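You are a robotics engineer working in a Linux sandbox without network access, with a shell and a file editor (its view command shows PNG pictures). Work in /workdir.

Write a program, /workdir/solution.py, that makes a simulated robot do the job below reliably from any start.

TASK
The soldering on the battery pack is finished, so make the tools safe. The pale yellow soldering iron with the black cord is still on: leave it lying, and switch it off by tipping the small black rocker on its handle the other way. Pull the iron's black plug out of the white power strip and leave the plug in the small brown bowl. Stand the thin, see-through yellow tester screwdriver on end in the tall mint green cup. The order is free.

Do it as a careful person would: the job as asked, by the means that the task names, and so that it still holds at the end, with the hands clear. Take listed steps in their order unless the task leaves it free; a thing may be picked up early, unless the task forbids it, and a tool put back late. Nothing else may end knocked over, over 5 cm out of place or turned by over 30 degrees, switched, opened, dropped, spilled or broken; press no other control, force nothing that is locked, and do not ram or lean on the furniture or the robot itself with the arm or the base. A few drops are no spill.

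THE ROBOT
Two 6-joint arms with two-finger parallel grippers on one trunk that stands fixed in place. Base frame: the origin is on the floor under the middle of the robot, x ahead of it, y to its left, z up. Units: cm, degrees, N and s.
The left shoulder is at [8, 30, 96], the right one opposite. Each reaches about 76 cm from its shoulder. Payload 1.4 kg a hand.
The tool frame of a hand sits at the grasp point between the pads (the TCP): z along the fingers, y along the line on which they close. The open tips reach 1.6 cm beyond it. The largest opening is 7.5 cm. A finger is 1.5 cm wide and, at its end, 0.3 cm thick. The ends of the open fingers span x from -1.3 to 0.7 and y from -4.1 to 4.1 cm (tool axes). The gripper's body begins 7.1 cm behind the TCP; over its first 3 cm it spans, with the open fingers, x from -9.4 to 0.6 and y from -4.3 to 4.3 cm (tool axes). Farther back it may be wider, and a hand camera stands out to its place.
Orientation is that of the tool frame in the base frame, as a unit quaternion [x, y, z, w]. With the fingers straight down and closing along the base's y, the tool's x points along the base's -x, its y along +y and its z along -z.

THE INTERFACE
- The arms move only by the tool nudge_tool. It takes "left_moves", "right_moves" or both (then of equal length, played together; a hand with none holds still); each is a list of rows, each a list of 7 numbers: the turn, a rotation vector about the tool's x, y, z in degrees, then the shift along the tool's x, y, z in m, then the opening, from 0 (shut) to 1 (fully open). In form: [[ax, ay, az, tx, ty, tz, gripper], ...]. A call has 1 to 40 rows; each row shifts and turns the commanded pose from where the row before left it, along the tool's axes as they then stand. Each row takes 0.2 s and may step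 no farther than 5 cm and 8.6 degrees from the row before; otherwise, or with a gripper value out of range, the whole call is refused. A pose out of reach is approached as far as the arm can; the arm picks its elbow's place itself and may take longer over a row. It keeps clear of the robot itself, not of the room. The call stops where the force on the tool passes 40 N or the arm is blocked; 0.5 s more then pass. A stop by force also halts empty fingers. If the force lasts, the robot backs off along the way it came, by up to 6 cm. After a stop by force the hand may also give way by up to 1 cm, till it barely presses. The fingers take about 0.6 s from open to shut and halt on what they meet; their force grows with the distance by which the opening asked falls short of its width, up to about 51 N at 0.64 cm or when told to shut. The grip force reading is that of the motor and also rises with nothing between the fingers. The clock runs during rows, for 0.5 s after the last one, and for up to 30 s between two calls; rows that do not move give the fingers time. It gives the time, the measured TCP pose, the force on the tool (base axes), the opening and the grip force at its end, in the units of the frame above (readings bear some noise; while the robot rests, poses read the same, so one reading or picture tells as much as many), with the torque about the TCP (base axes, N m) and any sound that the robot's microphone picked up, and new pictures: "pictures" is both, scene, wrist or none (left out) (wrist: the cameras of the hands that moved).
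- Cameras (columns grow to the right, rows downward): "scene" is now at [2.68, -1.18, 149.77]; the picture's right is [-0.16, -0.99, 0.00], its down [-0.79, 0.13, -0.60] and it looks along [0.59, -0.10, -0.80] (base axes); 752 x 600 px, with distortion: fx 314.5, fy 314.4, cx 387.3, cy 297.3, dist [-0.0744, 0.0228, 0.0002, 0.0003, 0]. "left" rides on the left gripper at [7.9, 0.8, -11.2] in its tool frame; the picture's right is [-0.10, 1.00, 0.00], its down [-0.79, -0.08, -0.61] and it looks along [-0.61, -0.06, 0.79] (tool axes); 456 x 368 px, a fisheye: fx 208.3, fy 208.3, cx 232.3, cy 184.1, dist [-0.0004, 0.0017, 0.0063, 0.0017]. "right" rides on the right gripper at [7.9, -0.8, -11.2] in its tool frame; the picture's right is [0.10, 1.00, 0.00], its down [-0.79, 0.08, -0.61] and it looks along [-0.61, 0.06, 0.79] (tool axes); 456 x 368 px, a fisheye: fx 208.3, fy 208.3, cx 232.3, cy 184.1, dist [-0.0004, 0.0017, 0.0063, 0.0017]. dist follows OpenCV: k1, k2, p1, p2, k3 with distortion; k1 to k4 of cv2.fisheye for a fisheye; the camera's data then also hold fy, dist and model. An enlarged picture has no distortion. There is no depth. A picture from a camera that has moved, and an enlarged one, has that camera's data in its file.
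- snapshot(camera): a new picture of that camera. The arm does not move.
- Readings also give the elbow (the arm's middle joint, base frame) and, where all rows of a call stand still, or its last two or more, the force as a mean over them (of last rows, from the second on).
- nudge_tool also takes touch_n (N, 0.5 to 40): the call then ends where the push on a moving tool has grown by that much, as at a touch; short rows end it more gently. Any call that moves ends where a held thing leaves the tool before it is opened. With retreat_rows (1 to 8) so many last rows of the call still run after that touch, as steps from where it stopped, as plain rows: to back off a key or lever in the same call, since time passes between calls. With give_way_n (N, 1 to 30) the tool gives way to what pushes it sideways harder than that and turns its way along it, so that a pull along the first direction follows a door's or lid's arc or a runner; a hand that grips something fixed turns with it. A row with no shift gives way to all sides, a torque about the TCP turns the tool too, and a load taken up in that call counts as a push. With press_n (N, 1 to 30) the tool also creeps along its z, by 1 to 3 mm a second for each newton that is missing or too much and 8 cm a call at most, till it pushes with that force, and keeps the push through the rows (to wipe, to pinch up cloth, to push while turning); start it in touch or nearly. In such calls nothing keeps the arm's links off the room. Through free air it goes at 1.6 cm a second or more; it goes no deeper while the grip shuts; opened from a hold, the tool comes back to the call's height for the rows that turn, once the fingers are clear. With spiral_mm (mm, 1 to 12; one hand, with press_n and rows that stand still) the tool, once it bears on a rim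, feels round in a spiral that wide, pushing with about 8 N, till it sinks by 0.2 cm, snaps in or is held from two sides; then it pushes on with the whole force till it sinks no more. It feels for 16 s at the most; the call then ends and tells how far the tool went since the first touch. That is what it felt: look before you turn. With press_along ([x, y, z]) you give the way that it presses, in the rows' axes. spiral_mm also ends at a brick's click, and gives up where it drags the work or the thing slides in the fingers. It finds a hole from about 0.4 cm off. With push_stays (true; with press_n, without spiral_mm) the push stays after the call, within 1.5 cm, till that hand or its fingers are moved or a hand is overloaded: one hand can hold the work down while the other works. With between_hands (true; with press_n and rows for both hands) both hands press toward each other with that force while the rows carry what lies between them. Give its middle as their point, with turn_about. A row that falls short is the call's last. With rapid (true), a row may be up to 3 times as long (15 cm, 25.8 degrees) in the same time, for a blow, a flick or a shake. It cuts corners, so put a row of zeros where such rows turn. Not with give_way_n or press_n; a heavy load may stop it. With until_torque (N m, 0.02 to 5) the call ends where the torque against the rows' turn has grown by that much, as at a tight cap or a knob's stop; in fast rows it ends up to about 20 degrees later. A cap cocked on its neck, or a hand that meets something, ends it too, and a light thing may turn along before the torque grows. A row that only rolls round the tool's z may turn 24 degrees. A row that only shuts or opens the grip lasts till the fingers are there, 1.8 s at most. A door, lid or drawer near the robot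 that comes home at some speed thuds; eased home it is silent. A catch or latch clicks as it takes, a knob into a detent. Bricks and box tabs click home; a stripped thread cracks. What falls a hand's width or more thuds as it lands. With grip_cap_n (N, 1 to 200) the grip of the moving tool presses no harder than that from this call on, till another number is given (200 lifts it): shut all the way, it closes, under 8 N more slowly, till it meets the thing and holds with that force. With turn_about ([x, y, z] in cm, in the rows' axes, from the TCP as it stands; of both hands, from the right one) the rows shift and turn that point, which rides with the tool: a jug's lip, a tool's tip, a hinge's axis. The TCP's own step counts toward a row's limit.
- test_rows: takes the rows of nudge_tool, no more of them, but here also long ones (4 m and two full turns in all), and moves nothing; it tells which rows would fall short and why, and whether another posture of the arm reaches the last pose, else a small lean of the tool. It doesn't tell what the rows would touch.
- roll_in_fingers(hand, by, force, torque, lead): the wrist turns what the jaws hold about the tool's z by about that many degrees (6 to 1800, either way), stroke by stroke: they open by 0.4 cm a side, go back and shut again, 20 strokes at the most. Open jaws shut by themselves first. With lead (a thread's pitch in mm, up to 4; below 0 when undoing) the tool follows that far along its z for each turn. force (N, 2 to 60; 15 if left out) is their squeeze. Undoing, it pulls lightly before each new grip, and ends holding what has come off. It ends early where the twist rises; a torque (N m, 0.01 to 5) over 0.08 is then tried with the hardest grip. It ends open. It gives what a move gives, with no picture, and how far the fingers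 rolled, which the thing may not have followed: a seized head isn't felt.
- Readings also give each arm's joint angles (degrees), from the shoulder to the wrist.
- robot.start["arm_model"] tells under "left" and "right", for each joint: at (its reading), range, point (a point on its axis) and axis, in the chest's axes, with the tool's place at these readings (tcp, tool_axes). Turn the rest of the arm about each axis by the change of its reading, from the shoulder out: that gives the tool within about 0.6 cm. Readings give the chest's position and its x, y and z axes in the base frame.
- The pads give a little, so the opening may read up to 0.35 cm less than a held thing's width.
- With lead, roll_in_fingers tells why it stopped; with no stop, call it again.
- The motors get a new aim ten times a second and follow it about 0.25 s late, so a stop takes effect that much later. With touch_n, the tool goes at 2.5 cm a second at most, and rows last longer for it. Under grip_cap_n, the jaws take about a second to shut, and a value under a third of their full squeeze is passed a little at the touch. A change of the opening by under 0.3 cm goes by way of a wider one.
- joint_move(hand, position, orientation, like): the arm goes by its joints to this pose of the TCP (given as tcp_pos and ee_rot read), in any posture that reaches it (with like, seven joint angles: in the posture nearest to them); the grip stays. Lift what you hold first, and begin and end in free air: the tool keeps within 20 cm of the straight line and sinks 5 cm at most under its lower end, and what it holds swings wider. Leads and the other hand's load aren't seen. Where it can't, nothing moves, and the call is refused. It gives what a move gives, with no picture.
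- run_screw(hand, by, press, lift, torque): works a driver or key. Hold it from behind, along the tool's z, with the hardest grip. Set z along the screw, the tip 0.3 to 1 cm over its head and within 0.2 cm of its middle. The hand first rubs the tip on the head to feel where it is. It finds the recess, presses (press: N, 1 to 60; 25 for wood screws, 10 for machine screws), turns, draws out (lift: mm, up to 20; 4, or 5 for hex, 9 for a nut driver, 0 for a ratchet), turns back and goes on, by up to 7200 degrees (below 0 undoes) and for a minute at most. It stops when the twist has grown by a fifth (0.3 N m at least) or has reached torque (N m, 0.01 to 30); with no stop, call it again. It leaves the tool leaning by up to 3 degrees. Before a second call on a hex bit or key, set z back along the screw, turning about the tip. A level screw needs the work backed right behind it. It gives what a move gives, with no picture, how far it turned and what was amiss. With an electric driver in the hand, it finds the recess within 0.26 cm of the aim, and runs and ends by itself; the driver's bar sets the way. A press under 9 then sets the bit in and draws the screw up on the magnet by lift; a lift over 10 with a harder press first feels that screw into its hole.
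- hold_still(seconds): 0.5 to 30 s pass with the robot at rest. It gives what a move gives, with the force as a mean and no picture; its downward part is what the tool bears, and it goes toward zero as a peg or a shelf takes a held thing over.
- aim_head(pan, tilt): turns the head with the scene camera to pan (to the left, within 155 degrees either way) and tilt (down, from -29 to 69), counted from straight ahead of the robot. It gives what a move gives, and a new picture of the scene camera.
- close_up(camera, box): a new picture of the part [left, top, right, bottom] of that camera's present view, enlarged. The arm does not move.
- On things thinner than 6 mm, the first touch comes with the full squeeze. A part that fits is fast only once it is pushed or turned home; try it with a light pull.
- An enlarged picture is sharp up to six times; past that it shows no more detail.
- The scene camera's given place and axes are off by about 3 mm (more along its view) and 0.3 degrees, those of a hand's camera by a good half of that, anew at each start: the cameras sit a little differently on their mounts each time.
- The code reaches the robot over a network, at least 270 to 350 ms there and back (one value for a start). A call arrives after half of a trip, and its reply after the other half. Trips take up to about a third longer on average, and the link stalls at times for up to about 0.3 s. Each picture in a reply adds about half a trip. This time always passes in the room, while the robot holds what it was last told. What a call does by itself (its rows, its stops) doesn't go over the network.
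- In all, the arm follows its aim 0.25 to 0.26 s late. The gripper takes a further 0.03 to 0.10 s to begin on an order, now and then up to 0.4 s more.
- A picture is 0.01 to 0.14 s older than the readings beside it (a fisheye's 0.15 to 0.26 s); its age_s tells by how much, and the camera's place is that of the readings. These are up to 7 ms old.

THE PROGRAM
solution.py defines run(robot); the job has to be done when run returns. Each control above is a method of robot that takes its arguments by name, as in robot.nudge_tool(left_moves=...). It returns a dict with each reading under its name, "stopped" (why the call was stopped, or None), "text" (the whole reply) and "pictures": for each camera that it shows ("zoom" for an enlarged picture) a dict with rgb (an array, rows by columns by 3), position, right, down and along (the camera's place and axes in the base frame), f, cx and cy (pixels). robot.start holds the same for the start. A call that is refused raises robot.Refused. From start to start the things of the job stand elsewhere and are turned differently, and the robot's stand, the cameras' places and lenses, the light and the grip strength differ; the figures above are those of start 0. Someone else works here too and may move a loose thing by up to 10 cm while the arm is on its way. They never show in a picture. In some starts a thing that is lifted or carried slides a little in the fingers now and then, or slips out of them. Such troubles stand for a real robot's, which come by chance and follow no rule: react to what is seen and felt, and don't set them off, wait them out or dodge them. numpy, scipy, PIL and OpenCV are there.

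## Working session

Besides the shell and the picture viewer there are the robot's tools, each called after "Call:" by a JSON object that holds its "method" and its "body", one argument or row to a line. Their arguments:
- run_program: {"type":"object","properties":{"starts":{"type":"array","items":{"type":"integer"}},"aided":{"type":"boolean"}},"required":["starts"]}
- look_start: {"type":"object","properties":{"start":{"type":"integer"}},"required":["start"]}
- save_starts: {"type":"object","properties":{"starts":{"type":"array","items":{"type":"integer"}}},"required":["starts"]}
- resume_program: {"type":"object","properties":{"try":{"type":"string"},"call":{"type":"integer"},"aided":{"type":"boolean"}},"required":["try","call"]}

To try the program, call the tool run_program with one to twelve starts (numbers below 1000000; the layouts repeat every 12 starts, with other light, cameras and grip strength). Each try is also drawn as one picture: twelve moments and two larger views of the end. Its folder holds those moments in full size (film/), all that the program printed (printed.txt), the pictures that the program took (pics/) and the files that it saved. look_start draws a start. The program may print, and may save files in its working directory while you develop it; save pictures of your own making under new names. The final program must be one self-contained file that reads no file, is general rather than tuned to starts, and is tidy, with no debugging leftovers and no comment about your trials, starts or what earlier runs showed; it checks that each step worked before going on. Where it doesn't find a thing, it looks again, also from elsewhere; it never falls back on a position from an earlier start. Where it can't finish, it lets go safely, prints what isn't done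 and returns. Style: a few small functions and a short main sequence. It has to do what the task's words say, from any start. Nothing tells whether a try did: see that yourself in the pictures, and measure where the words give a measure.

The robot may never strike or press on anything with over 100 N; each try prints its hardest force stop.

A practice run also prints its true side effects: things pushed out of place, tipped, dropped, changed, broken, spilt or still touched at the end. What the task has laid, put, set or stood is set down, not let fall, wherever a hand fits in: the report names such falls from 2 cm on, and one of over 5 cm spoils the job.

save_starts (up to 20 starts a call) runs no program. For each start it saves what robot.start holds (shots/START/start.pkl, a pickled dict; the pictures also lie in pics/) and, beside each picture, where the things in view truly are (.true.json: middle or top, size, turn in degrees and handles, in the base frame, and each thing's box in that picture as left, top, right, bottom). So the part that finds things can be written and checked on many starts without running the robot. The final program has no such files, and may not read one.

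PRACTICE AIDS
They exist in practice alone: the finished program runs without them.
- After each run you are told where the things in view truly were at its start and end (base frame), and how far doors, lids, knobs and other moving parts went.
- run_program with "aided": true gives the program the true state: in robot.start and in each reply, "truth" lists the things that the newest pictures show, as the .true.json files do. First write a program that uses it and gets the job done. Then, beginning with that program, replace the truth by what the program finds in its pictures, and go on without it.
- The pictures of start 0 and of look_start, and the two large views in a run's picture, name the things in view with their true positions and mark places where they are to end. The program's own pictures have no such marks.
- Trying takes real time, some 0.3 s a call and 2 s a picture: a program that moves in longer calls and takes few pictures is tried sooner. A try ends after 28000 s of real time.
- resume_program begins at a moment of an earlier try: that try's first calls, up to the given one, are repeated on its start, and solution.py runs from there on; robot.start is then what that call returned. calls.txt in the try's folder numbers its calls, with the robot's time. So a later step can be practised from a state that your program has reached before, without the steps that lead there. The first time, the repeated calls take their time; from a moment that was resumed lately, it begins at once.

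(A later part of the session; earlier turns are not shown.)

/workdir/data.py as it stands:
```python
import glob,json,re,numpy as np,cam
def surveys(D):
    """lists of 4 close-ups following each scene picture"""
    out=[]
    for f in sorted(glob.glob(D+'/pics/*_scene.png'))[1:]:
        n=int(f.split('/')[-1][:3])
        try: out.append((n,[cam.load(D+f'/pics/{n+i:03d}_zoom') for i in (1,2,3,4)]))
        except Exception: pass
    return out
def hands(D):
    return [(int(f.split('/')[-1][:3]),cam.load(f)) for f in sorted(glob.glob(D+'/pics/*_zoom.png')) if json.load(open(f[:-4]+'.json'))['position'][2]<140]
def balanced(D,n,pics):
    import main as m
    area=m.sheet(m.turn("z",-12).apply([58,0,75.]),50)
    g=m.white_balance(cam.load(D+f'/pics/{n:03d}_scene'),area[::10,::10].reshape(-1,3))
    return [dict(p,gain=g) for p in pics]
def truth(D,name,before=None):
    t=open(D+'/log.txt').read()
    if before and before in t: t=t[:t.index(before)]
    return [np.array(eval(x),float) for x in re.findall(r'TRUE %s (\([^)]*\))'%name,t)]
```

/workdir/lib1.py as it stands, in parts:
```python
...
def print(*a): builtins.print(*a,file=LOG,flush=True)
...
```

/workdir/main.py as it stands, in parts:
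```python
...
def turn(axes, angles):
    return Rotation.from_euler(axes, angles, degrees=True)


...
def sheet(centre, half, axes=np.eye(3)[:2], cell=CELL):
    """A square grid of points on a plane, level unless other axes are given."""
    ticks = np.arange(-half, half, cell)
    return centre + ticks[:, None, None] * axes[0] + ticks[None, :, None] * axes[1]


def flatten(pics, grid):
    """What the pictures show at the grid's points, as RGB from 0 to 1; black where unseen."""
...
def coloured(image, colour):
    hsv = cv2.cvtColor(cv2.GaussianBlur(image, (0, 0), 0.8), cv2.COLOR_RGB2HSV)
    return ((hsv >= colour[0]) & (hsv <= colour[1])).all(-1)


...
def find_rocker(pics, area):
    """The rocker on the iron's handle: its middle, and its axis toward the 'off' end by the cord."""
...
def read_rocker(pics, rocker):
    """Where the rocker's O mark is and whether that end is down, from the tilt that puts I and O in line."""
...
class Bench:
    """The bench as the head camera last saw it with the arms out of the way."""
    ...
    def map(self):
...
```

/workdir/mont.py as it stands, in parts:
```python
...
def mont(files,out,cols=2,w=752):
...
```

Call:
{"method": "run_program", "body": {
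  "starts": [5016,5017,5018,5019,5020,5021,5022,5023,5024,5025,5026,5027]
}}

```text
start 5016: the program ran to its end; ended at 206 s after 85 calls; force stops 0; side effects: none; picture: runs/026_start5016/film.png
truly, at the start (base frame, cm): iron switch middle [35.5, -6.4, 77.3], turned to 12.0 degrees (shut -12.0, open 12.0); iron plug middle [69.5, -40.5, 79.6], turned -90.0 degrees; brown scrap bowl middle [61.3, -20.1, 76.4], turned 179.0 degrees; neon mains tester middle [47.3, 8.1, 75.7], turned -85.0 degrees; mint pen cup middle [54.3, -7.7, 79.6], turned 177.0 degrees; white balance wire middle [32.2, 16.5, 79.7]; grey power lead middle [40.9, 24.1, 77.9]; red power lead middle [27.5, 16.2, 79.0]; work lamp head middle [56.2, 29.4, 91.9], turned to -0.0 degrees (shut -35.0, open 35.0); tweezers leg middle [33.7, 28.7, 75.4], turned to -0.0 degrees (shut 0.0, open 5.0); steel tweezers middle [33.7, 30.1, 75.4], turned -69.0 degrees; bare battery pack middle [34.7, 17.4, 77.3], turned -106.0 degrees; solder wire middle [46.3, 24.2, 78.0]; battery case lid middle [45.2, 32.2, 76.5], turned 88.0 degrees; glue gun cord middle [44.8, 35.2, 75.1]; solder spool middle [47.5, 24.0, 76.3], turned -90.0 degrees
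truly, at the end (base frame, cm): iron switch middle [35.4, -6.5, 77.3], turned to -12.0 degrees (shut -12.0, open 12.0); iron plug middle [62.2, -19.5, 76.7], turned -110.0 degrees; brown scrap bowl middle [61.3, -20.1, 76.4], turned 179.0 degrees; neon mains tester middle [53.8, -6.7, 81.8], turned 117.0 degrees; mint pen cup middle [54.3, -7.6, 79.6], turned 177.0 degrees; black spare knob middle [41.5, 51.6, 78.5], turned to -0.0 degrees (shut -135.0, open 135.0); grey spare knob middle [41.6, 49.0, 78.5], turned to -0.0 degrees (shut -135.0, open 135.0); test bulb middle [52.0, 55.4, 87.6], turned -88.0 degrees; bulb-limited socket middle [46.2, 54.7, 80.5], turned -88.0 degrees; direct socket middle [46.4, 48.2, 80.5], turned -88.0 degrees; mains test box middle [48.4, 52.2, 79.6], turned -88.0 degrees; finished battery pack middle [40.0, -52.0, 78.6], turned -80.0 degrees; glue gun plug middle [48.4, 38.7, 75.8], turned -98.0 degrees; steel tweezers middle [33.7, 30.1, 75.4], turned -69.0 degrees; glue gun cord middle [44.8, 35.2, 75.1]; tweezers leg middle [33.7, 28.7, 75.4], turned to -0.0 degrees (shut 0.0, open 5.0)
truly, parts that move: iron switch turns from -12 (shut) to 12 (open) degrees: 12 at the start, -12 to 12 on the way, -12 at the end; work lamp head turns from -35 (shut) to 35 (open) degrees: -0 at the start, -0 to -0 on the way, -0 at the end; tweezers leg turns from 0 (shut) to 5 (open) degrees: -0 at the start, -0 to -0 on the way, -0 at the end; black spare knob turns from -135 (shut) to 135 (open) degrees: -0 at the start, -0 to -0 on the way, -0 at the end; grey spare knob turns from -135 (shut) to 135 (open) degrees: -0 at the start, -0 to -0 on the way, -0 at the end; power strip switch turns from -12 (shut) to 12 (open) degrees: 12 at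 the start, 12 to 12 on the way, 12 at the end; glue gun trigger turns from 0 (shut) to 20 (open) degrees: -0 at the start, -0 to -0 on the way, -0 at the end
Done: switching the iron off
Done: leaving its plug in the bowl
Done: standing the tester in the cup

start 5017: the program ran to its end; ended at 273 s after 106 calls; force stops 0; side effects: none; picture: runs/026_start5017/film.png
truly, at the start (base frame, cm): iron switch middle [30.5, -6.4, 77.3], turned to 12.0 degrees (shut -12.0, open 12.0); iron plug middle [64.5, -40.5, 79.6], turned -90.0 degrees; brown scrap bowl middle [57.7, -29.6, 76.4], turned -137.0 degrees; neon mains tester middle [41.3, 9.4, 75.7], turned -81.0 degrees; mint pen cup middle [46.7, -10.6, 79.6], turned 135.0 degrees; work lamp head middle [51.2, 29.3, 91.9], turned to -0.0 degrees (shut -35.0, open 35.0); yellow balance wire middle [27.8, 19.0, 79.5]; grey power lead middle [35.9, 24.1, 77.9]; white balance wire middle [27.2, 16.5, 79.7]; steel tweezers middle [28.7, 30.1, 75.4], turned -69.0 degrees; tweezers leg middle [28.7, 28.7, 75.4], turned to -0.0 degrees (shut 0.0, open 5.0); solder wire middle [41.3, 24.2, 78.0]; red power lead middle [22.5, 16.2, 79.0]; bare battery pack middle [29.7, 17.4, 77.3], turned -106.0 degrees; battery case lid middle [40.2, 32.2, 76.5], turned 88.0 degrees; pink wire offcut middle [37.1, 25.0, 75.1]
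truly, at the end (base frame, cm): iron switch middle [30.4, -6.5, 77.3], turned to -12.0 degrees (shut -12.0, open 12.0); iron plug middle [57.6, -29.9, 76.4], turned -20.0 degrees; brown scrap bowl middle [57.7, -29.6, 76.4], turned -137.0 degrees; neon mains tester middle [46.2, -9.7, 81.8], turned 123.0 degrees; mint pen cup middle [46.7, -10.6, 79.6], turned 135.0 degrees; test bulb middle [47.1, 55.4, 87.6], turned -88.0 degrees; black spare knob middle [36.6, 51.6, 78.5], turned to -0.0 degrees (shut -135.0, open 135.0); grey spare knob middle [36.6, 49.0, 78.5], turned to -0.0 degrees (shut -135.0, open 135.0); bulb-limited socket middle [41.2, 54.7, 80.5], turned -88.0 degrees; direct socket middle [41.4, 48.2, 80.5], turned -88.0 degrees; mains test box middle [43.4, 52.2, 79.6], turned -88.0 degrees; finished battery pack middle [35.0, -52.0, 78.6], turned -80.0 degrees; finished battery pack middle [38.0, -65.0, 78.6], turned -104.0 degrees; 5 volt power module middle [58.5, 54.7, 90.2], turned -90.0 degrees; glue gun plug middle [43.4, 38.7, 75.8], turned -98.0 degrees; glue gun cord middle [39.8, 35.2, 75.1]
truly, parts that move: iron switch turns from -12 (shut) to 12 (open) degrees: 12 at the start, -12 to 12 on the way, -12 at the end; work lamp head turns from -35 (shut) to 35 (open) degrees: -0 at the start, -0 to -0 on the way, -0 at the end; tweezers leg turns from 0 (shut) to 5 (open) degrees: -0 at the start, -0 to -0 on the way, -0 at the end; black spare knob turns from -135 (shut) to 135 (open) degrees: -0 at the start, -0 to -0 on the way, -0 at the end; grey spare knob turns from -135 (shut) to 135 (open) degrees: -0 at the start, -0 to -0 on the way, -0 at the end; power strip switch turns from -12 (shut) to 12 (open) degrees: 12 at the start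, 12 to 12 on the way, 12 at the end; glue gun trigger turns from 0 (shut) to 20 (open) degrees: -0 at the start, -0 to -0 on the way, -0 at the end
stow_tester: it slipped out of the fingers
Done: switching the iron off
Done: leaving its plug in the bowl
Done: standing the tester in the cup

start 5018: the program ran to its end; ended at 217 s after 86 calls; force stops 0; side effects: none; picture: runs/026_start5018/film.png
truly, at the start (base frame, cm): iron switch middle [35.5, -6.4, 77.3], turned to 12.0 degrees (shut -12.0, open 12.0); iron plug middle [69.5, -40.5, 79.6], turned -90.0 degrees; brown scrap bowl middle [55.2, -32.5, 76.4], turned 74.0 degrees; neon mains tester middle [46.3, 9.4, 75.7], turned -81.0 degrees; mint pen cup middle [55.0, -11.6, 79.6], turned 162.0 degrees; yellow balance wire middle [32.8, 19.0, 79.5]; white balance wire middle [32.2, 16.5, 79.7]; grey power lead middle [40.9, 24.1, 77.9]; red power lead middle [27.5, 16.2, 79.0]; tweezers leg middle [33.7, 28.7, 75.4], turned to -0.0 degrees (shut 0.0, open 5.0); steel tweezers middle [33.7, 30.1, 75.4], turned -69.0 degrees; work lamp head middle [56.2, 29.3, 91.9], turned to -0.0 degrees (shut -35.0, open 35.0); bare battery pack middle [34.7, 17.4, 77.3], turned -106.0 degrees; solder wire middle [46.3, 24.2, 78.0]; pink wire offcut middle [42.1, 25.0, 75.1]; battery case lid middle [45.2, 32.2, 76.5], turned 88.0 degrees
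truly, at the end (base frame, cm): iron switch middle [35.4, -6.5, 77.3], turned to -12.0 degrees (shut -12.0, open 12.0); iron plug middle [55.7, -32.0, 76.6], turned -11.0 degrees; brown scrap bowl middle [55.2, -32.5, 76.4], turned 74.0 degrees; neon mains tester middle [55.2, -12.7, 81.8], turned -91.0 degrees; mint pen cup middle [55.0, -11.7, 79.6], turned 162.0 degrees; black spare knob middle [41.6, 51.6, 78.5], turned to -0.0 degrees (shut -135.0, open 135.0); grey spare knob middle [41.6, 49.0, 78.5], turned to -0.0 degrees (shut -135.0, open 135.0); test bulb middle [52.1, 55.4, 87.6], turned -88.0 degrees; bulb-limited socket middle [46.2, 54.7, 80.5], turned -88.0 degrees; direct socket middle [46.4, 48.2, 80.5], turned -88.0 degrees; mains test box middle [48.4, 52.2, 79.6], turned -88.0 degrees; finished battery pack middle [40.0, -52.0, 78.6], turned -80.0 degrees; finished battery pack middle [43.0, -65.0, 78.6], turned -104.0 degrees; glue gun plug middle [48.4, 38.7, 75.8], turned -98.0 degrees; steel tweezers middle [33.7, 30.1, 75.4], turned -69.0 degrees; tweezers leg middle [33.7, 28.7, 75.4], turned to -0.0 degrees (shut 0.0, open 5.0)
truly, parts that move: iron switch turns from -12 (shut) to 12 (open) degrees: 12 at the start, -12 to 12 on the way, -12 at the end; tweezers leg turns from 0 (shut) to 5 (open) degrees: -0 at the start, -0 to -0 on the way, -0 at the end; work lamp head turns from -35 (shut) to 35 (open) degrees: -0 at the start, -0 to -0 on the way, -0 at the end; black spare knob turns from -135 (shut) to 135 (open) degrees: -0 at the start, -0 to -0 on the way, -0 at the end; grey spare knob turns from -135 (shut) to 135 (open) degrees: -0 at the start, -0 to -0 on the way, -0 at the end; power strip switch turns from -12 (shut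) to 12 (open) degrees: 12 at the start, 12 to 12 on the way, 12 at the end; glue gun trigger turns from 0 (shut) to 20 (open) degrees: -0 at the start, -0 to -0 on the way, -0 at the end
Done: switching the iron off
Done: leaving its plug in the bowl
Done: standing the tester in the cup

start 5019: the program ran to its end; ended at 216 s after 91 calls; force stops 0; side effects: none; picture: runs/026_start5019/film.png
truly, at the start (base frame, cm): iron switch middle [35.5, -6.4, 77.3], turned to 12.0 degrees (shut -12.0, open 12.0); iron plug middle [69.5, -40.5, 79.6], turned -90.0 degrees; brown scrap bowl middle [69.2, -29.9, 76.4], turned -33.0 degrees; neon mains tester middle [46.3, 9.4, 75.7], turned -81.0 degrees; mint pen cup middle [54.5, -17.6, 79.6], turned -63.0 degrees; white balance wire middle [32.2, 16.5, 79.7]; work lamp head middle [56.2, 29.3, 91.9], turned to -0.0 degrees (shut -35.0, open 35.0); grey power lead middle [40.9, 24.1, 77.9]; tweezers leg middle [33.7, 28.7, 75.4], turned to -0.0 degrees (shut 0.0, open 5.0); steel tweezers middle [33.7, 30.1, 75.4], turned -69.0 degrees; red power lead middle [27.5, 16.2, 79.0]; bare battery pack middle [34.7, 17.4, 77.3], turned -106.0 degrees; battery case lid middle [45.2, 32.2, 76.5], turned 88.0 degrees; glue gun cord middle [44.8, 35.2, 75.1]; solder spool middle [47.5, 24.0, 76.3], turned -90.0 degrees; direct socket middle [46.4, 48.2, 80.5], turned -88.0 degrees
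truly, at the end (base frame, cm): iron switch middle [35.4, -6.5, 77.3], turned to -12.0 degrees (shut -12.0, open 12.0); iron plug middle [69.0, -28.8, 77.0], turned -85.0 degrees; brown scrap bowl middle [69.2, -29.9, 76.4], turned -33.0 degrees; neon mains tester middle [54.7, -18.7, 81.8], turned -105.0 degrees; mint pen cup middle [54.5, -17.7, 79.6], turned -63.0 degrees; black spare knob middle [41.6, 51.6, 78.5], turned to -0.0 degrees (shut -135.0, open 135.0); grey spare knob middle [41.6, 49.0, 78.5], turned to -0.0 degrees (shut -135.0, open 135.0); test bulb middle [52.1, 55.4, 87.6], turned -88.0 degrees; direct socket middle [46.4, 48.2, 80.5], turned -88.0 degrees; bulb-limited socket middle [46.2, 54.7, 80.5], turned -88.0 degrees; mains test box middle [48.4, 52.2, 79.6], turned -88.0 degrees; steel tweezers middle [33.7, 30.1, 75.4], turned -69.0 degrees; tweezers leg middle [33.7, 28.7, 75.4], turned to -0.0 degrees (shut 0.0, open 5.0); glue gun cord middle [44.8, 35.2, 75.1]; glue gun plug middle [48.4, 38.7, 75.8], turned -98.0 degrees; finished battery pack middle [40.0, -52.0, 78.6], turned -80.0 degrees
truly, parts that move: iron switch turns from -12 (shut) to 12 (open) degrees: 12 at the start, -12 to 12 on the way, -12 at the end; work lamp head turns from -35 (shut) to 35 (open) degrees: -0 at the start, -0 to -0 on the way, -0 at the end; tweezers leg turns from 0 (shut) to 5 (open) degrees: -0 at the start, -0 to -0 on the way, -0 at the end; black spare knob turns from -135 (shut) to 135 (open) degrees: -0 at the start, -0 to -0 on the way, -0 at the end; grey spare knob turns from -135 (shut) to 135 (open) degrees: -0 at the start, -0 to -0 on the way, -0 at the end; power strip switch turns from -12 (shut) to 12 (open) degrees: 12 at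 the start, 12 to 12 on the way, 12 at the end; glue gun trigger turns from 0 (shut) to 20 (open) degrees: -0 at the start, -0 to -0 on the way, -0 at the end
Done: switching the iron off
Done: leaving its plug in the bowl
Done: standing the tester in the cup

start 5020: the program ran to its end; ended at 257 s after 107 calls; force stops 0; side effects: none; picture: runs/026_start5020/film.png
truly, at the start (base frame, cm): iron switch middle [35.5, -1.4, 77.3], turned to 12.0 degrees (shut -12.0, open 12.0); iron plug middle [69.5, -35.5, 79.6], turned -90.0 degrees; brown scrap bowl middle [67.6, -21.4, 76.4], turned 12.0 degrees; neon mains tester middle [46.3, 14.4, 75.7], turned -81.0 degrees; mint pen cup middle [56.2, -2.5, 79.6], turned 158.0 degrees; white balance wire middle [32.2, 21.5, 79.7]; red power lead middle [27.5, 21.2, 79.0]; grey power lead middle [40.9, 29.1, 77.9]; bare battery pack middle [34.7, 22.4, 77.3], turned -106.0 degrees; tweezers leg middle [33.7, 33.7, 75.4], turned to -0.0 degrees (shut 0.0, open 5.0); work lamp head middle [56.2, 34.3, 91.9], turned to -0.0 degrees (shut -35.0, open 35.0); steel tweezers middle [33.7, 35.1, 75.4], turned -69.0 degrees; solder wire middle [46.3, 29.2, 78.0]; solder spool middle [47.5, 29.0, 76.3], turned -90.0 degrees; battery case lid middle [45.2, 37.2, 76.5], turned 88.0 degrees; glue gun cord middle [44.8, 40.2, 75.1]
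truly, at the end (base frame, cm): iron switch middle [35.4, -1.5, 77.3], turned to -12.0 degrees (shut -12.0, open 12.0); iron plug middle [68.0, -21.9, 76.9], turned -66.0 degrees; brown scrap bowl middle [67.6, -21.4, 76.4], turned 12.0 degrees; neon mains tester middle [55.9, -3.5, 81.8], turned -109.0 degrees; mint pen cup middle [56.2, -2.5, 79.6], turned 158.0 degrees; grey spare knob middle [41.6, 54.0, 78.5], turned to -0.0 degrees (shut -135.0, open 135.0); black spare knob middle [41.6, 56.6, 78.5], turned to -0.0 degrees (shut -135.0, open 135.0); direct socket middle [46.4, 53.2, 80.5], turned -88.0 degrees; test bulb middle [52.1, 60.4, 87.6], turned -88.0 degrees; bulb-limited socket middle [46.2, 59.7, 80.5], turned -88.0 degrees; steel tweezers middle [33.7, 35.1, 75.4], turned -69.0 degrees; tweezers leg middle [33.7, 33.7, 75.4], turned to -0.0 degrees (shut 0.0, open 5.0); mains test box middle [48.4, 57.2, 79.6], turned -88.0 degrees; glue gun cord middle [44.8, 40.2, 75.1]; glue gun plug middle [48.4, 43.7, 75.8], turned -98.0 degrees; work lamp head middle [56.2, 34.3, 91.9], turned to -0.0 degrees (shut -35.0, open 35.0)
truly, parts that move: iron switch turns from -12 (shut) to 12 (open) degrees: 12 at the start, -12 to 12 on the way, -12 at the end; tweezers leg turns from 0 (shut) to 5 (open) degrees: -0 at the start, -0 to -0 on the way, -0 at the end; work lamp head turns from -35 (shut) to 35 (open) degrees: -0 at the start, -0 to -0 on the way, -0 at the end; grey spare knob turns from -135 (shut) to 135 (open) degrees: -0 at the start, -0 to -0 on the way, -0 at the end; black spare knob turns from -135 (shut) to 135 (open) degrees: -0 at the start, -0 to -0 on the way, -0 at the end; power strip switch turns from -12 (shut) to 12 (open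) degrees: 12 at the start, 12 to 12 on the way, 12 at the end; glue gun trigger turns from 0 (shut) to 20 (open) degrees: -0 at the start, -0 to -0 on the way, -0 at the end
unplug: the fingers missed it
Done: switching the iron off
Done: leaving its plug in the bowl
Done: standing the tester in the cup

start 5021: the program ran to its end; ended at 206 s after 84 calls; force stops 0; side effects: none; picture: runs/026_start5021/film.png
truly, at the start (base frame, cm): iron switch middle [35.5, -6.4, 77.3], turned to 12.0 degrees (shut -12.0, open 12.0); iron plug middle [69.5, -40.5, 79.6], turned -90.0 degrees; brown scrap bowl middle [56.8, -24.0, 76.4], turned -58.0 degrees; neon mains tester middle [46.3, 9.4, 75.7], turned -81.0 degrees; mint pen cup middle [59.8, -11.5, 79.6], turned 122.0 degrees; yellow balance wire middle [32.8, 19.0, 79.5]; white balance wire middle [32.2, 16.5, 79.7]; grey power lead middle [40.9, 24.1, 77.9]; work lamp head middle [56.2, 29.3, 91.9], turned to -0.0 degrees (shut -35.0, open 35.0); red power lead middle [27.5, 16.2, 79.0]; tweezers leg middle [33.7, 28.7, 75.4], turned to -0.0 degrees (shut 0.0, open 5.0); steel tweezers middle [33.7, 30.1, 75.4], turned -69.0 degrees; bare battery pack middle [34.7, 17.4, 77.3], turned -106.0 degrees; solder wire middle [46.3, 24.2, 78.0]; pink wire offcut middle [42.1, 25.0, 75.1]; battery case lid middle [45.2, 32.2, 76.5], turned 88.0 degrees
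truly, at the end (base frame, cm): iron switch middle [35.4, -6.5, 77.3], turned to -12.0 degrees (shut -12.0, open 12.0); iron plug middle [56.9, -23.8, 76.5], turned -153.0 degrees; brown scrap bowl middle [56.8, -24.0, 76.4], turned -58.0 degrees; neon mains tester middle [59.7, -12.6, 81.8], turned -106.0 degrees; mint pen cup middle [59.8, -11.6, 79.6], turned 121.0 degrees; black spare knob middle [41.6, 51.6, 78.5], turned to -0.0 degrees (shut -135.0, open 135.0); grey spare knob middle [41.6, 49.0, 78.5], turned to -0.0 degrees (shut -135.0, open 135.0); test bulb middle [52.1, 55.4, 87.6], turned -88.0 degrees; bulb-limited socket middle [46.2, 54.7, 80.5], turned -88.0 degrees; direct socket middle [46.4, 48.2, 80.5], turned -88.0 degrees; mains test box middle [48.4, 52.2, 79.6], turned -88.0 degrees; finished battery pack middle [40.0, -52.0, 78.6], turned -80.0 degrees; steel tweezers middle [33.7, 30.1, 75.4], turned -69.0 degrees; glue gun plug middle [48.4, 38.7, 75.8], turned -98.0 degrees; tweezers leg middle [33.7, 28.7, 75.4], turned to -0.0 degrees (shut 0.0, open 5.0); glue gun cord middle [44.8, 35.2, 75.1]
truly, parts that move: iron switch turns from -12 (shut) to 12 (open) degrees: 12 at the start, -12 to 12 on the way, -12 at the end; work lamp head turns from -35 (shut) to 35 (open) degrees: -0 at the start, -0 to -0 on the way, -0 at the end; tweezers leg turns from 0 (shut) to 5 (open) degrees: -0 at the start, -0 to -0 on the way, -0 at the end; black spare knob turns from -135 (shut) to 135 (open) degrees: -0 at the start, -0 to -0 on the way, -0 at the end; grey spare knob turns from -135 (shut) to 135 (open) degrees: -0 at the start, -0 to -0 on the way, -0 at the end; power strip switch turns from -12 (shut) to 12 (open) degrees: 12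 at the start, 12 to 12 on the way, 12 at the end; glue gun trigger turns from 0 (shut) to 20 (open) degrees: -0 at the start, -0 to -0 on the way, -0 at the end
Done: switching the iron off
Done: leaving its plug in the bowl
Done: standing the tester in the cup

start 5022: the program ran to its end; ended at 197 s after 88 calls; force stops 0; side effects: none; picture: runs/026_start5022/film.png
truly, at the start (base frame, cm): iron switch middle [40.5, -11.4, 77.3], turned to 12.0 degrees (shut -12.0, open 12.0); iron plug middle [74.5, -45.5, 79.6], turned -90.0 degrees; brown scrap bowl middle [74.0, -36.5, 76.4], turned 86.0 degrees; neon mains tester middle [53.3, 5.5, 75.7], turned -84.0 degrees; mint pen cup middle [61.6, -22.5, 79.6], turned 85.0 degrees; tweezers leg middle [38.7, 23.7, 75.4], turned to -0.0 degrees (shut 0.0, open 5.0); steel tweezers middle [38.7, 25.1, 75.4], turned -69.0 degrees; red power lead middle [32.5, 11.2, 79.0]; grey power lead middle [45.9, 19.1, 77.9]; bare battery pack middle [39.7, 12.4, 77.3], turned -106.0 degrees; grey spare knob middle [46.6, 44.0, 78.5], turned to -0.0 degrees (shut -135.0, open 135.0); work lamp head middle [61.2, 24.3, 91.9], turned to -0.0 degrees (shut -35.0, open 35.0); direct socket middle [51.4, 43.2, 80.5], turned -88.0 degrees; black spare knob middle [46.6, 46.6, 78.5], turned to -0.0 degrees (shut -135.0, open 135.0); battery case lid middle [50.2, 27.2, 76.5], turned 88.0 degrees; glue gun cord middle [49.8, 30.2, 75.1]
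truly, at the end (base frame, cm): iron switch middle [40.4, -11.5, 77.3], turned to -12.0 degrees (shut -12.0, open 12.0); iron plug middle [74.5, -35.6, 77.0], turned -110.0 degrees; brown scrap bowl middle [74.0, -36.5, 76.4], turned 86.0 degrees; neon mains tester middle [61.1, -23.4, 81.8], turned -133.0 degrees; mint pen cup middle [61.6, -22.5, 79.6], turned 85.0 degrees; black spare knob middle [46.6, 46.6, 78.5], turned to -0.0 degrees (shut -135.0, open 135.0); grey spare knob middle [46.6, 44.0, 78.5], turned to -0.0 degrees (shut -135.0, open 135.0); bulb-limited socket middle [51.2, 49.7, 80.5], turned -88.0 degrees; test bulb middle [57.1, 50.4, 87.6], turned -88.0 degrees; direct socket middle [51.4, 43.2, 80.5], turned -88.0 degrees; finished battery pack middle [45.0, -57.0, 78.6], turned -80.0 degrees; mains test box middle [53.4, 47.2, 79.6], turned -88.0 degrees; red half case middle [45.0, -47.8, 76.0], turned -87.0 degrees; finished battery pack middle [48.0, -70.0, 78.6], turned -104.0 degrees; tweezers leg middle [38.7, 23.7, 75.4], turned to -0.0 degrees (shut 0.0, open 5.0); steel tweezers middle [38.7, 25.1, 75.4], turned -69.0 degrees
truly, parts that move: iron switch turns from -12 (shut) to 12 (open) degrees: 12 at the start, -12 to 12 on the way, -12 at the end; tweezers leg turns from 0 (shut) to 5 (open) degrees: -0 at the start, -0 to -0 on the way, -0 at the end; grey spare knob turns from -135 (shut) to 135 (open) degrees: -0 at the start, -0 to -0 on the way, -0 at the end; work lamp head turns from -35 (shut) to 35 (open) degrees: -0 at the start, -0 to -0 on the way, -0 at the end; black spare knob turns from -135 (shut) to 135 (open) degrees: -0 at the start, -0 to -0 on the way, -0 at the end; power strip switch turns from -12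 (shut) to 12 (open) degrees: 12 at the start, 12 to 12 on the way, 12 at the end; glue gun trigger turns from 0 (shut) to 20 (open) degrees: -0 at the start, -0 to -0 on the way, -0 at the end
Done: switching the iron off
Done: leaving its plug in the bowl
Done: standing the tester in the cup

start 5023: the program ran to its end; ended at 170 s after 77 calls; force stops 0; side effects: none; picture: runs/026_start5023/film.png
truly, at the start (base frame, cm): iron switch middle [40.5, -11.4, 77.3], turned to 12.0 degrees (shut -12.0, open 12.0); iron plug middle [74.5, -45.5, 79.6], turned -90.0 degrees; brown scrap bowl middle [63.7, -31.9, 76.4], turned -37.0 degrees; neon mains tester middle [51.3, 4.4, 75.7], turned -81.0 degrees; mint pen cup middle [59.7, -11.4, 79.6], turned 86.0 degrees; yellow balance wire middle [37.8, 14.0, 79.5]; tweezers leg middle [38.7, 23.7, 75.4], turned to -0.0 degrees (shut 0.0, open 5.0); steel tweezers middle [38.7, 25.1, 75.4], turned -69.0 degrees; white balance wire middle [37.2, 11.5, 79.7]; red power lead middle [32.5, 11.2, 79.0]; grey power lead middle [45.9, 19.1, 77.9]; grey spare knob middle [46.6, 44.0, 78.5], turned to -0.0 degrees (shut -135.0, open 135.0); bare battery pack middle [39.7, 12.4, 77.3], turned -106.0 degrees; work lamp head middle [61.2, 24.4, 91.9], turned to -0.0 degrees (shut -35.0, open 35.0); direct socket middle [51.4, 43.2, 80.5], turned -88.0 degrees; black spare knob middle [46.5, 46.6, 78.5], turned to -0.0 degrees (shut -135.0, open 135.0)
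truly, at the end (base frame, cm): iron switch middle [40.5, -11.4, 77.3], turned to 12.0 degrees (shut -12.0, open 12.0); iron plug middle [64.6, -31.3, 76.7], turned -77.0 degrees; brown scrap bowl middle [63.7, -31.9, 76.4], turned -37.0 degrees; neon mains tester middle [59.6, -12.6, 81.9], turned -131.0 degrees; mint pen cup middle [59.7, -11.4, 79.6], turned 86.0 degrees; black spare knob middle [46.5, 46.6, 78.5], turned to -0.0 degrees (shut -135.0, open 135.0); grey spare knob middle [46.6, 44.0, 78.5], turned to -0.0 degrees (shut -135.0, open 135.0); bulb-limited socket middle [51.2, 49.7, 80.5], turned -88.0 degrees; test bulb middle [57.0, 50.4, 87.6], turned -88.0 degrees; direct socket middle [51.4, 43.2, 80.5], turned -88.0 degrees; finished battery pack middle [45.0, -57.0, 78.6], turned -80.0 degrees; mains test box middle [53.4, 47.2, 79.6], turned -88.0 degrees; red half case middle [45.0, -47.8, 76.0], turned -87.0 degrees; finished battery pack middle [48.0, -70.0, 78.6], turned -104.0 degrees; tweezers leg middle [38.7, 23.7, 75.4], turned to -0.0 degrees (shut 0.0, open 5.0); steel tweezers middle [38.7, 25.1, 75.4], turned -69.0 degrees
truly, parts that move: iron switch turns from -12 (shut) to 12 (open) degrees: 12 at the start, 12 to 12 on the way, 12 at the end; tweezers leg turns from 0 (shut) to 5 (open) degrees: -0 at the start, -0 to -0 on the way, -0 at the end; grey spare knob turns from -135 (shut) to 135 (open) degrees: -0 at the start, -0 to -0 on the way, -0 at the end; work lamp head turns from -35 (shut) to 35 (open) degrees: -0 at the start, -0 to -0 on the way, -0 at the end; black spare knob turns from -135 (shut) to 135 (open) degrees: -0 at the start, -0 to -0 on the way, -0 at the end; power strip switch turns from -12 (shut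) to 12 (open) degrees: 12 at the start, 12 to 12 on the way, 12 at the end; glue gun trigger turns from 0 (shut) to 20 (open) degrees: -0 at the start, -0 to -0 on the way, -0 at the end
switch_off: there is no safe way for the hand
switch_off: there is no safe way for the hand
Not done: switching the iron off
Done: leaving its plug in the bowl
Done: standing the tester in the cup

start 5024: the program ran to its end; ended at 211 s after 86 calls; force stops 0; side effects: none; picture: runs/026_start5024/film.png
truly, at the start (base frame, cm): iron switch middle [30.5, -6.4, 77.3], turned to 12.0 degrees (shut -12.0, open 12.0); iron plug middle [64.5, -40.5, 79.6], turned -90.0 degrees; brown scrap bowl middle [59.2, -27.6, 76.4], turned -4.0 degrees; neon mains tester middle [41.3, 9.4, 75.7], turned -81.0 degrees; mint pen cup middle [54.0, -15.7, 79.6], turned -93.0 degrees; work lamp head middle [51.2, 29.3, 91.9], turned to -0.0 degrees (shut -35.0, open 35.0); grey power lead middle [35.9, 24.1, 77.9]; white balance wire middle [27.2, 16.5, 79.7]; steel tweezers middle [28.7, 30.1, 75.4], turned -69.0 degrees; tweezers leg middle [28.7, 28.7, 75.4], turned to -0.0 degrees (shut 0.0, open 5.0); red power lead middle [22.5, 16.2, 79.0]; bare battery pack middle [29.7, 17.4, 77.3], turned -106.0 degrees; battery case lid middle [40.2, 32.2, 76.5], turned 88.0 degrees; solder spool middle [42.5, 24.0, 76.3], turned -90.0 degrees; glue gun cord middle [39.8, 35.2, 75.1]; direct socket middle [41.4, 48.2, 80.5], turned -88.0 degrees
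truly, at the end (base frame, cm): iron switch middle [30.4, -6.5, 77.3], turned to -12.0 degrees (shut -12.0, open 12.0); iron plug middle [60.8, -27.3, 76.7], turned -147.0 degrees; brown scrap bowl middle [59.2, -27.6, 76.4], turned -4.0 degrees; neon mains tester middle [53.8, -14.5, 81.8], turned 79.0 degrees; mint pen cup middle [54.0, -15.7, 79.6], turned -93.0 degrees; test bulb middle [47.1, 55.4, 87.6], turned -88.0 degrees; black spare knob middle [36.6, 51.6, 78.5], turned to -0.0 degrees (shut -135.0, open 135.0); grey spare knob middle [36.6, 49.0, 78.5], turned to -0.0 degrees (shut -135.0, open 135.0); bulb-limited socket middle [41.2, 54.7, 80.5], turned -88.0 degrees; direct socket middle [41.4, 48.2, 80.5], turned -88.0 degrees; mains test box middle [43.4, 52.2, 79.6], turned -88.0 degrees; finished battery pack middle [35.0, -52.0, 78.6], turned -80.0 degrees; finished battery pack middle [38.0, -65.0, 78.6], turned -104.0 degrees; 5 volt power module middle [58.5, 54.7, 90.2], turned -90.0 degrees; glue gun plug middle [43.4, 38.7, 75.8], turned -98.0 degrees; glue gun cord middle [39.8, 35.2, 75.1]
truly, parts that move: iron switch turns from -12 (shut) to 12 (open) degrees: 12 at the start, -12 to 12 on the way, -12 at the end; work lamp head turns from -35 (shut) to 35 (open) degrees: -0 at the start, -0 to -0 on the way, -0 at the end; tweezers leg turns from 0 (shut) to 5 (open) degrees: -0 at the start, -0 to -0 on the way, -0 at the end; black spare knob turns from -135 (shut) to 135 (open) degrees: -0 at the start, -0 to -0 on the way, -0 at the end; grey spare knob turns from -135 (shut) to 135 (open) degrees: -0 at the start, -0 to -0 on the way, -0 at the end; power strip switch turns from -12 (shut) to 12 (open) degrees: 12 at the start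, 12 to 12 on the way, 12 at the end; glue gun trigger turns from 0 (shut) to 20 (open) degrees: -0 at the start, -0 to -0 on the way, -0 at the end
Done: switching the iron off
Done: leaving its plug in the bowl
Done: standing the tester in the cup

start 5025: the program ran to its end; ended at 250 s after 111 calls; force stops 0; side effects: none; picture: runs/026_start5025/film.png
truly, at the start (base frame, cm): iron switch middle [40.5, -6.4, 77.3], turned to 12.0 degrees (shut -12.0, open 12.0); iron plug middle [74.5, -40.5, 79.6], turned -90.0 degrees; brown scrap bowl middle [58.7, -32.1, 76.4], turned 178.0 degrees; neon mains tester middle [51.3, 9.4, 75.7], turned -81.0 degrees; mint pen cup middle [63.6, -7.8, 79.6], turned -137.0 degrees; yellow balance wire middle [37.8, 19.0, 79.5]; white balance wire middle [37.2, 16.5, 79.7]; red power lead middle [32.5, 16.2, 79.0]; tweezers leg middle [38.7, 28.7, 75.4], turned to -0.0 degrees (shut 0.0, open 5.0); steel tweezers middle [38.7, 30.1, 75.4], turned -69.0 degrees; grey power lead middle [45.9, 24.1, 77.9]; bare battery pack middle [39.7, 17.4, 77.3], turned -106.0 degrees; work lamp head middle [61.2, 29.3, 91.9], turned to -0.0 degrees (shut -35.0, open 35.0); pink wire offcut middle [47.1, 25.0, 75.1]; solder wire middle [51.3, 24.2, 78.0]; soldering iron middle [42.8, -1.7, 76.0], turned -118.0 degrees
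truly, at the end (base frame, cm): iron switch middle [40.4, -6.5, 77.3], turned to -12.0 degrees (shut -12.0, open 12.0); iron plug middle [60.9, -31.2, 77.0], turned -77.0 degrees; brown scrap bowl middle [58.7, -32.1, 76.4], turned 178.0 degrees; neon mains tester middle [62.7, -8.5, 81.8], turned -138.0 degrees; mint pen cup middle [63.6, -7.9, 79.6], turned -137.0 degrees; black spare knob middle [46.6, 51.6, 78.5], turned to -0.0 degrees (shut -135.0, open 135.0); grey spare knob middle [46.6, 49.0, 78.5], turned to -0.0 degrees (shut -135.0, open 135.0); bulb-limited socket middle [51.2, 54.7, 80.5], turned -88.0 degrees; direct socket middle [51.4, 48.2, 80.5], turned -88.0 degrees; test bulb middle [57.1, 55.4, 87.6], turned -88.0 degrees; mains test box middle [53.4, 52.2, 79.6], turned -88.0 degrees; finished battery pack middle [45.0, -52.0, 78.6], turned -80.0 degrees; tweezers leg middle [38.7, 28.7, 75.4], turned to -0.0 degrees (shut 0.0, open 5.0); steel tweezers middle [38.7, 30.1, 75.4], turned -69.0 degrees; glue gun cord middle [49.8, 35.2, 75.1]; glue gun plug middle [53.4, 38.7, 75.8], turned -98.0 degrees
truly, parts that move: iron switch turns from -12 (shut) to 12 (open) degrees: 12 at the start, -12 to 12 on the way, -12 at the end; tweezers leg turns from 0 (shut) to 5 (open) degrees: -0 at the start, -0 to -0 on the way, -0 at the end; work lamp head turns from -35 (shut) to 35 (open) degrees: -0 at the start, -0 to -0 on the way, -0 at the end; black spare knob turns from -135 (shut) to 135 (open) degrees: -0 at the start, -0 to -0 on the way, -0 at the end; grey spare knob turns from -135 (shut) to 135 (open) degrees: -0 at the start, -0 to -0 on the way, -0 at the end; power strip switch turns from -12 (shut) to 12 (open) degrees: 12 at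 the start, 12 to 12 on the way, 12 at the end; glue gun trigger turns from 0 (shut) to 20 (open) degrees: -0 at the start, -0 to -0 on the way, -0 at the end
stow_tester: it slipped out of the fingers
Done: switching the iron off
Done: leaving its plug in the bowl
Done: standing the tester in the cup

start 5026: the program ran to its end; ended at 196 s after 81 calls; force stops 0; side effects: none; picture: runs/026_start5026/film.png
truly, at the start (base frame, cm): iron switch middle [35.5, -6.4, 77.3], turned to 12.0 degrees (shut -12.0, open 12.0); iron plug middle [69.5, -40.5, 79.6], turned -90.0 degrees; brown scrap bowl middle [64.9, -31.5, 76.4], turned -159.0 degrees; neon mains tester middle [47.8, 6.8, 75.7], turned -99.0 degrees; mint pen cup middle [57.1, -7.8, 79.6], turned -88.0 degrees; white balance wire middle [32.2, 16.5, 79.7]; grey power lead middle [40.9, 24.1, 77.9]; red power lead middle [27.5, 16.2, 79.0]; tweezers leg middle [33.7, 28.7, 75.4], turned to -0.0 degrees (shut 0.0, open 5.0); steel tweezers middle [33.7, 30.1, 75.4], turned -69.0 degrees; work lamp head middle [56.2, 29.3, 91.9], turned to -0.0 degrees (shut -35.0, open 35.0); bare battery pack middle [34.7, 17.4, 77.3], turned -106.0 degrees; solder wire middle [46.3, 24.2, 78.0]; battery case lid middle [45.2, 32.2, 76.5], turned 88.0 degrees; glue gun cord middle [44.8, 35.2, 75.1]; solder spool middle [47.5, 24.0, 76.3], turned -90.0 degrees
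truly, at the end (base frame, cm): iron switch middle [35.4, -6.5, 77.3], turned to -12.0 degrees (shut -12.0, open 12.0); iron plug middle [66.6, -30.9, 76.9], turned -136.0 degrees; brown scrap bowl middle [64.9, -31.5, 76.4], turned -159.0 degrees; neon mains tester middle [56.4, -6.9, 81.8], turned 119.0 degrees; mint pen cup middle [57.1, -7.7, 79.6], turned -88.0 degrees; black spare knob middle [41.6, 51.6, 78.5], turned to -0.0 degrees (shut -135.0, open 135.0); grey spare knob middle [41.6, 49.0, 78.5], turned to -0.0 degrees (shut -135.0, open 135.0); test bulb middle [52.1, 55.4, 87.6], turned -88.0 degrees; bulb-limited socket middle [46.2, 54.7, 80.5], turned -88.0 degrees; direct socket middle [46.4, 48.2, 80.5], turned -88.0 degrees; mains test box middle [48.4, 52.2, 79.6], turned -88.0 degrees; finished battery pack middle [40.0, -52.0, 78.6], turned -80.0 degrees; glue gun plug middle [48.4, 38.7, 75.8], turned -98.0 degrees; finished battery pack middle [43.0, -65.0, 78.6], turned -104.0 degrees; steel tweezers middle [33.7, 30.1, 75.4], turned -69.0 degrees; tweezers leg middle [33.7, 28.7, 75.4], turned to -0.0 degrees (shut 0.0, open 5.0)
truly, parts that move: iron switch turns from -12 (shut) to 12 (open) degrees: 12 at the start, -12 to 12 on the way, -12 at the end; tweezers leg turns from 0 (shut) to 5 (open) degrees: -0 at the start, -0 to -0 on the way, -0 at the end; work lamp head turns from -35 (shut) to 35 (open) degrees: -0 at the start, -0 to -0 on the way, -0 at the end; black spare knob turns from -135 (shut) to 135 (open) degrees: -0 at the start, -0 to -0 on the way, -0 at the end; grey spare knob turns from -135 (shut) to 135 (open) degrees: -0 at the start, -0 to -0 on the way, -0 at the end; power strip switch turns from -12 (shut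) to 12 (open) degrees: 12 at the start, 12 to 12 on the way, 12 at the end; glue gun trigger turns from 0 (shut) to 20 (open) degrees: -0 at the start, -0 to -0 on the way, -0 at the end
Done: switching the iron off
Done: leaving its plug in the bowl
Done: standing the tester in the cup

start 5027: the program ran to its end; ended at 208 s after 86 calls; force stops 0; side effects: none; picture: runs/026_start5027/film.png
truly, at the start (base frame, cm): iron switch middle [35.5, -1.4, 77.3], turned to 12.0 degrees (shut -12.0, open 12.0); iron plug middle [69.5, -35.5, 79.6], turned -90.0 degrees; brown scrap bowl middle [55.4, -17.9, 76.4], turned -161.0 degrees; neon mains tester middle [47.6, 14.3, 75.7], turned -89.0 degrees; mint pen cup middle [62.0, -2.2, 79.6], turned -2.0 degrees; red power lead middle [27.5, 21.2, 79.0]; grey power lead middle [40.9, 29.1, 77.9]; bare battery pack middle [34.7, 22.4, 77.3], turned -106.0 degrees; tweezers leg middle [33.7, 33.7, 75.4], turned to -0.0 degrees (shut 0.0, open 5.0); steel tweezers middle [33.7, 35.1, 75.4], turned -69.0 degrees; work lamp head middle [56.2, 34.3, 91.9], turned to -0.0 degrees (shut -35.0, open 35.0); solder spool middle [47.5, 29.0, 76.3], turned -90.0 degrees; battery case lid middle [45.2, 37.2, 76.5], turned 88.0 degrees; glue gun cord middle [44.8, 40.2, 75.1]; soldering iron middle [37.8, 3.3, 76.0], turned -118.0 degrees; glue gun plug middle [48.4, 43.7, 75.8], turned -98.0 degrees
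truly, at the end (base frame, cm): iron switch middle [35.4, -1.5, 77.3], turned to -12.0 degrees (shut -12.0, open 12.0); iron plug middle [55.0, -18.1, 76.6], turned -175.0 degrees; brown scrap bowl middle [55.4, -17.9, 76.4], turned -161.0 degrees; neon mains tester middle [61.4, -3.2, 81.8], turned -139.0 degrees; mint pen cup middle [61.9, -2.3, 79.6], turned -2.0 degrees; grey spare knob middle [41.6, 54.0, 78.5], turned to -0.0 degrees (shut -135.0, open 135.0); black spare knob middle [41.6, 56.6, 78.5], turned to -0.0 degrees (shut -135.0, open 135.0); direct socket middle [46.4, 53.2, 80.5], turned -88.0 degrees; test bulb middle [52.1, 60.4, 87.6], turned -88.0 degrees; bulb-limited socket middle [46.2, 59.7, 80.5], turned -88.0 degrees; steel tweezers middle [33.7, 35.1, 75.4], turned -69.0 degrees; tweezers leg middle [33.7, 33.7, 75.4], turned to -0.0 degrees (shut 0.0, open 5.0); mains test box middle [48.4, 57.2, 79.6], turned -88.0 degrees; glue gun cord middle [44.8, 40.2, 75.1]; glue gun plug middle [48.4, 43.7, 75.8], turned -98.0 degrees; work lamp head middle [56.2, 34.3, 91.9], turned to -0.0 degrees (shut -35.0, open 35.0)
truly, parts that move: iron switch turns from -12 (shut) to 12 (open) degrees: 12 at the start, -12 to 12 on the way, -12 at the end; tweezers leg turns from 0 (shut) to 5 (open) degrees: -0 at the start, -0 to -0 on the way, -0 at the end; work lamp head turns from -35 (shut) to 35 (open) degrees: -0 at the start, -0 to -0 on the way, -0 at the end; grey spare knob turns from -135 (shut) to 135 (open) degrees: -0 at the start, -0 to -0 on the way, -0 at the end; black spare knob turns from -135 (shut) to 135 (open) degrees: -0 at the start, -0 to -0 on the way, -0 at the end; power strip switch turns from -12 (shut) to 12 (open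) degrees: 12 at the start, 12 to 12 on the way, 12 at the end; glue gun trigger turns from 0 (shut) to 20 (open) degrees: -0 at the start, -0 to -0 on the way, -0 at the end
Done: switching the iron off
Done: leaving its plug in the bowl
Done: standing the tester in the cup
```

```bash
cd /workdir && cat > t11.py <<'E'
import data, main as m, numpy as np, glob, types, sys, cv2, mont
np.set_printoptions(precision=2,suppress=True,linewidth=200)
m.dbg=lambda *a: print(*a) if a[0] in('iron?','marks','best') else None; m.dbgimg=lambda *a:None
D=sys.argv[1]; ims=[]
rob=types.SimpleNamespace(start={s+k:v for s in('left','right') for k,v in(('_tcp_pos',np.array([30,0,100.])),('_ee_rot',[0,1,0,0]))})
for n,pics in data.surveys(D):
    b=m.Bench(None); b.pics=data.balanced(D,n,pics); b.area=m.sheet(m.turn("z",-12).apply([58,0,75.]),50); b.map()
    r=m.find_rocker(b.pics,b.area); print(n,r,b.vessels.values())
    if r:
        print(m.read_rocker(b.pics,r))
        g=m.sheet(r.pos,7,cell=0.035); ims.append((np.clip(m.flatten(b.pics,g)[::-1,::-1,::-1]*1.3,0,1)*255).astype(np.uint8))
mont.mont(ims,'pics/a.png',5,400)
E
python3 t11.py runs/026_start5023
```

```text
iron? [52.66  2.97 77.45] [ 0.25  0.97 -0.  ] 11.502000812588587 4.089723237414152 0.9825553 0.5575510204081633 1.4394494845476575
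iron? [ 97.95 -15.43  77.45] [ 0.86  0.51 -0.  ] 8.564994920342155 2.818542243692962 0.8214342 0.6084305408271474 1.223110064352021
4 Thing(pos=array([ 99.06, -15.94,  77.45]), axis=array([ 0.86,  0.51, -0.  ])) dict_values([array([ 59.59, -11.94,  75.  ]), array([ 63.82, -32.69,  75.  ])])
marks [[0.58, 0.0, 100.28, -15.89, 77.88], [0.52, 1.0, 99.0, -14.85, 77.54]]
(array([100.28, -15.89,  77.88]), False)
iron? [52.53  2.6  77.45] [0.15 0.99 0.  ] 11.014138906786853 3.5125760013940504 0.8957252 0.6762613730355665 1.3208965900832659
iron? [ 97.96 -15.42  77.45] [0.86 0.51 0.  ] 8.590034978622114 2.8155415036365192 0.8220139 0.6112728234982799 1.218286543105408
9 Thing(pos=array([ 99.06, -15.94,  77.45]), axis=array([0.86, 0.51, 0.  ])) dict_values([array([ 59.59, -11.94,  75.  ]), array([ 63.82, -32.69,  75.  ])])
marks [[0.54, 0.0, 100.29, -15.85, 77.88], [0.52, 1.0, 99.0, -14.85, 77.54]]
(array([100.29, -15.85,  77.88]), False)
iron? [52.56  2.64 77.45] [0.16 0.99 0.  ] 11.21018754168109 3.500815651306652 0.89851403 0.6692759295499021 1.3536746031010678
iron? [ 97.95 -15.43  77.45] [ 0.86  0.51 -0.  ] 8.564994920342155 2.818542243692962 0.82037103 0.6108165429480382 1.223110064352021
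14 Thing(pos=array([ 99.06, -15.94,  77.45]), axis=array([ 0.86,  0.51, -0.  ])) dict_values([array([ 59.59, -11.94,  75.  ]), array([ 63.83, -32.7 ,  75.  ])])
marks [[0.48, 0.0, 100.27, -15.87, 77.88], [0.52, 1.0, 99.0, -14.85, 77.54]]
(array([ 99.  , -14.85,  77.54]), True)
iron? [52.58  2.66 77.45] [0.16 0.99 0.  ] 11.12899736449326 3.5482082263749386 0.9207837 0.666288492706645 1.39810638573626
iron? [ 97.95 -15.43  77.45] [ 0.86  0.51 -0.  ] 8.565173812471821 2.818483375649468 0.82584125 0.6171792152704135 1.2226311277487125
54 Thing(pos=array([ 99.06, -15.94,  77.45]), axis=array([ 0.86,  0.51, -0.  ])) dict_values([array([ 59.59, -11.95,  75.  ]), array([ 63.82, -32.7 ,  75.  ])])
marks [[0.51, 0.0, 100.28, -15.83, 77.88], [0.56, 1.0, 99.42, -16.25, 77.62]]
(array([ 99.42, -16.25,  77.62]), True)
iron? [ 97.95 -15.43  77.45] [ 0.86  0.51 -0.  ] 8.565173812471821 2.818483375649468 0.8260595 0.6174443266171792 1.2226311277487125
92 Thing(pos=array([ 99.06, -15.94,  77.45]), axis=array([ 0.86,  0.51, -0.  ])) dict_values([array([ 59.59, -11.93,  75.  ]), array([ 63.82, -32.71,  75.  ])])
marks [[0.54, 0.0, 100.26, -15.84, 77.88], [0.51, 1.0, 99.0, -14.85, 77.54]]
(array([100.26, -15.84,  77.88]), False)
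```

View /workdir/pics/a.png

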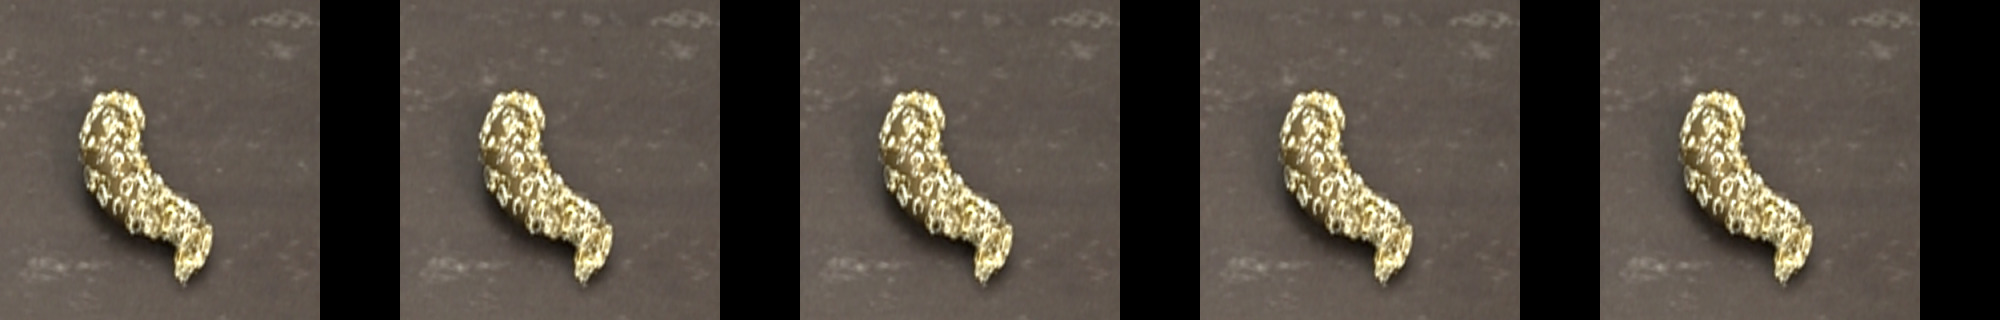

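```bash
cd /workdir && cat > t12.py <<'E'
import data, main as m, numpy as np, glob, types, sys, cv2, mont
np.set_printoptions(precision=2,suppress=True,linewidth=200)
m.dbg=lambda *a: None
D=sys.argv[1]; n,pics=data.surveys(D)[0]; pics=data.balanced(D,n,pics); print(pics[0]['gain'])
g=m.sheet(np.array([42,-8,77.45]),12); im=m.flatten(pics,g); raw=m.flatten([dict(p,gain=1) for p in pics],g)
hsv=cv2.cvtColor(cv2.GaussianBlur(im,(0,0),0.8),cv2.COLOR_RGB2HSV)
mask=m.coloured(im,m.PALE_YELLOW)
f=lambda a:(np.clip(a[::-1,::-1,::-1],0,1)*255).astype(np.uint8)
mont.mont([f(raw),f(im),f(np.dstack([mask]*3)*1.),f(np.dstack([hsv[...,1]*2]*3))],'pics/a.png',4,450)
b=im.max(-1)>0.7; print(np.percentile(hsv[b],[5,25,50,75,95],axis=0)); print(np.percentile(raw[b],[5,50,95],axis=0))
E
python3 t12.py runs/026_start5023
```

```text
[0.92 1.   1.07]
[[  9.61   0.01   0.71]
 [ 25.13   0.01   0.75]
 [ 45.6    0.02   0.8 ]
 [ 94.17   0.2    0.85]
 [337.54   0.64   1.  ]]
[[0.78 0.69 0.3 ]
 [0.88 0.79 0.71]
 [1.   1.   0.9 ]]
```

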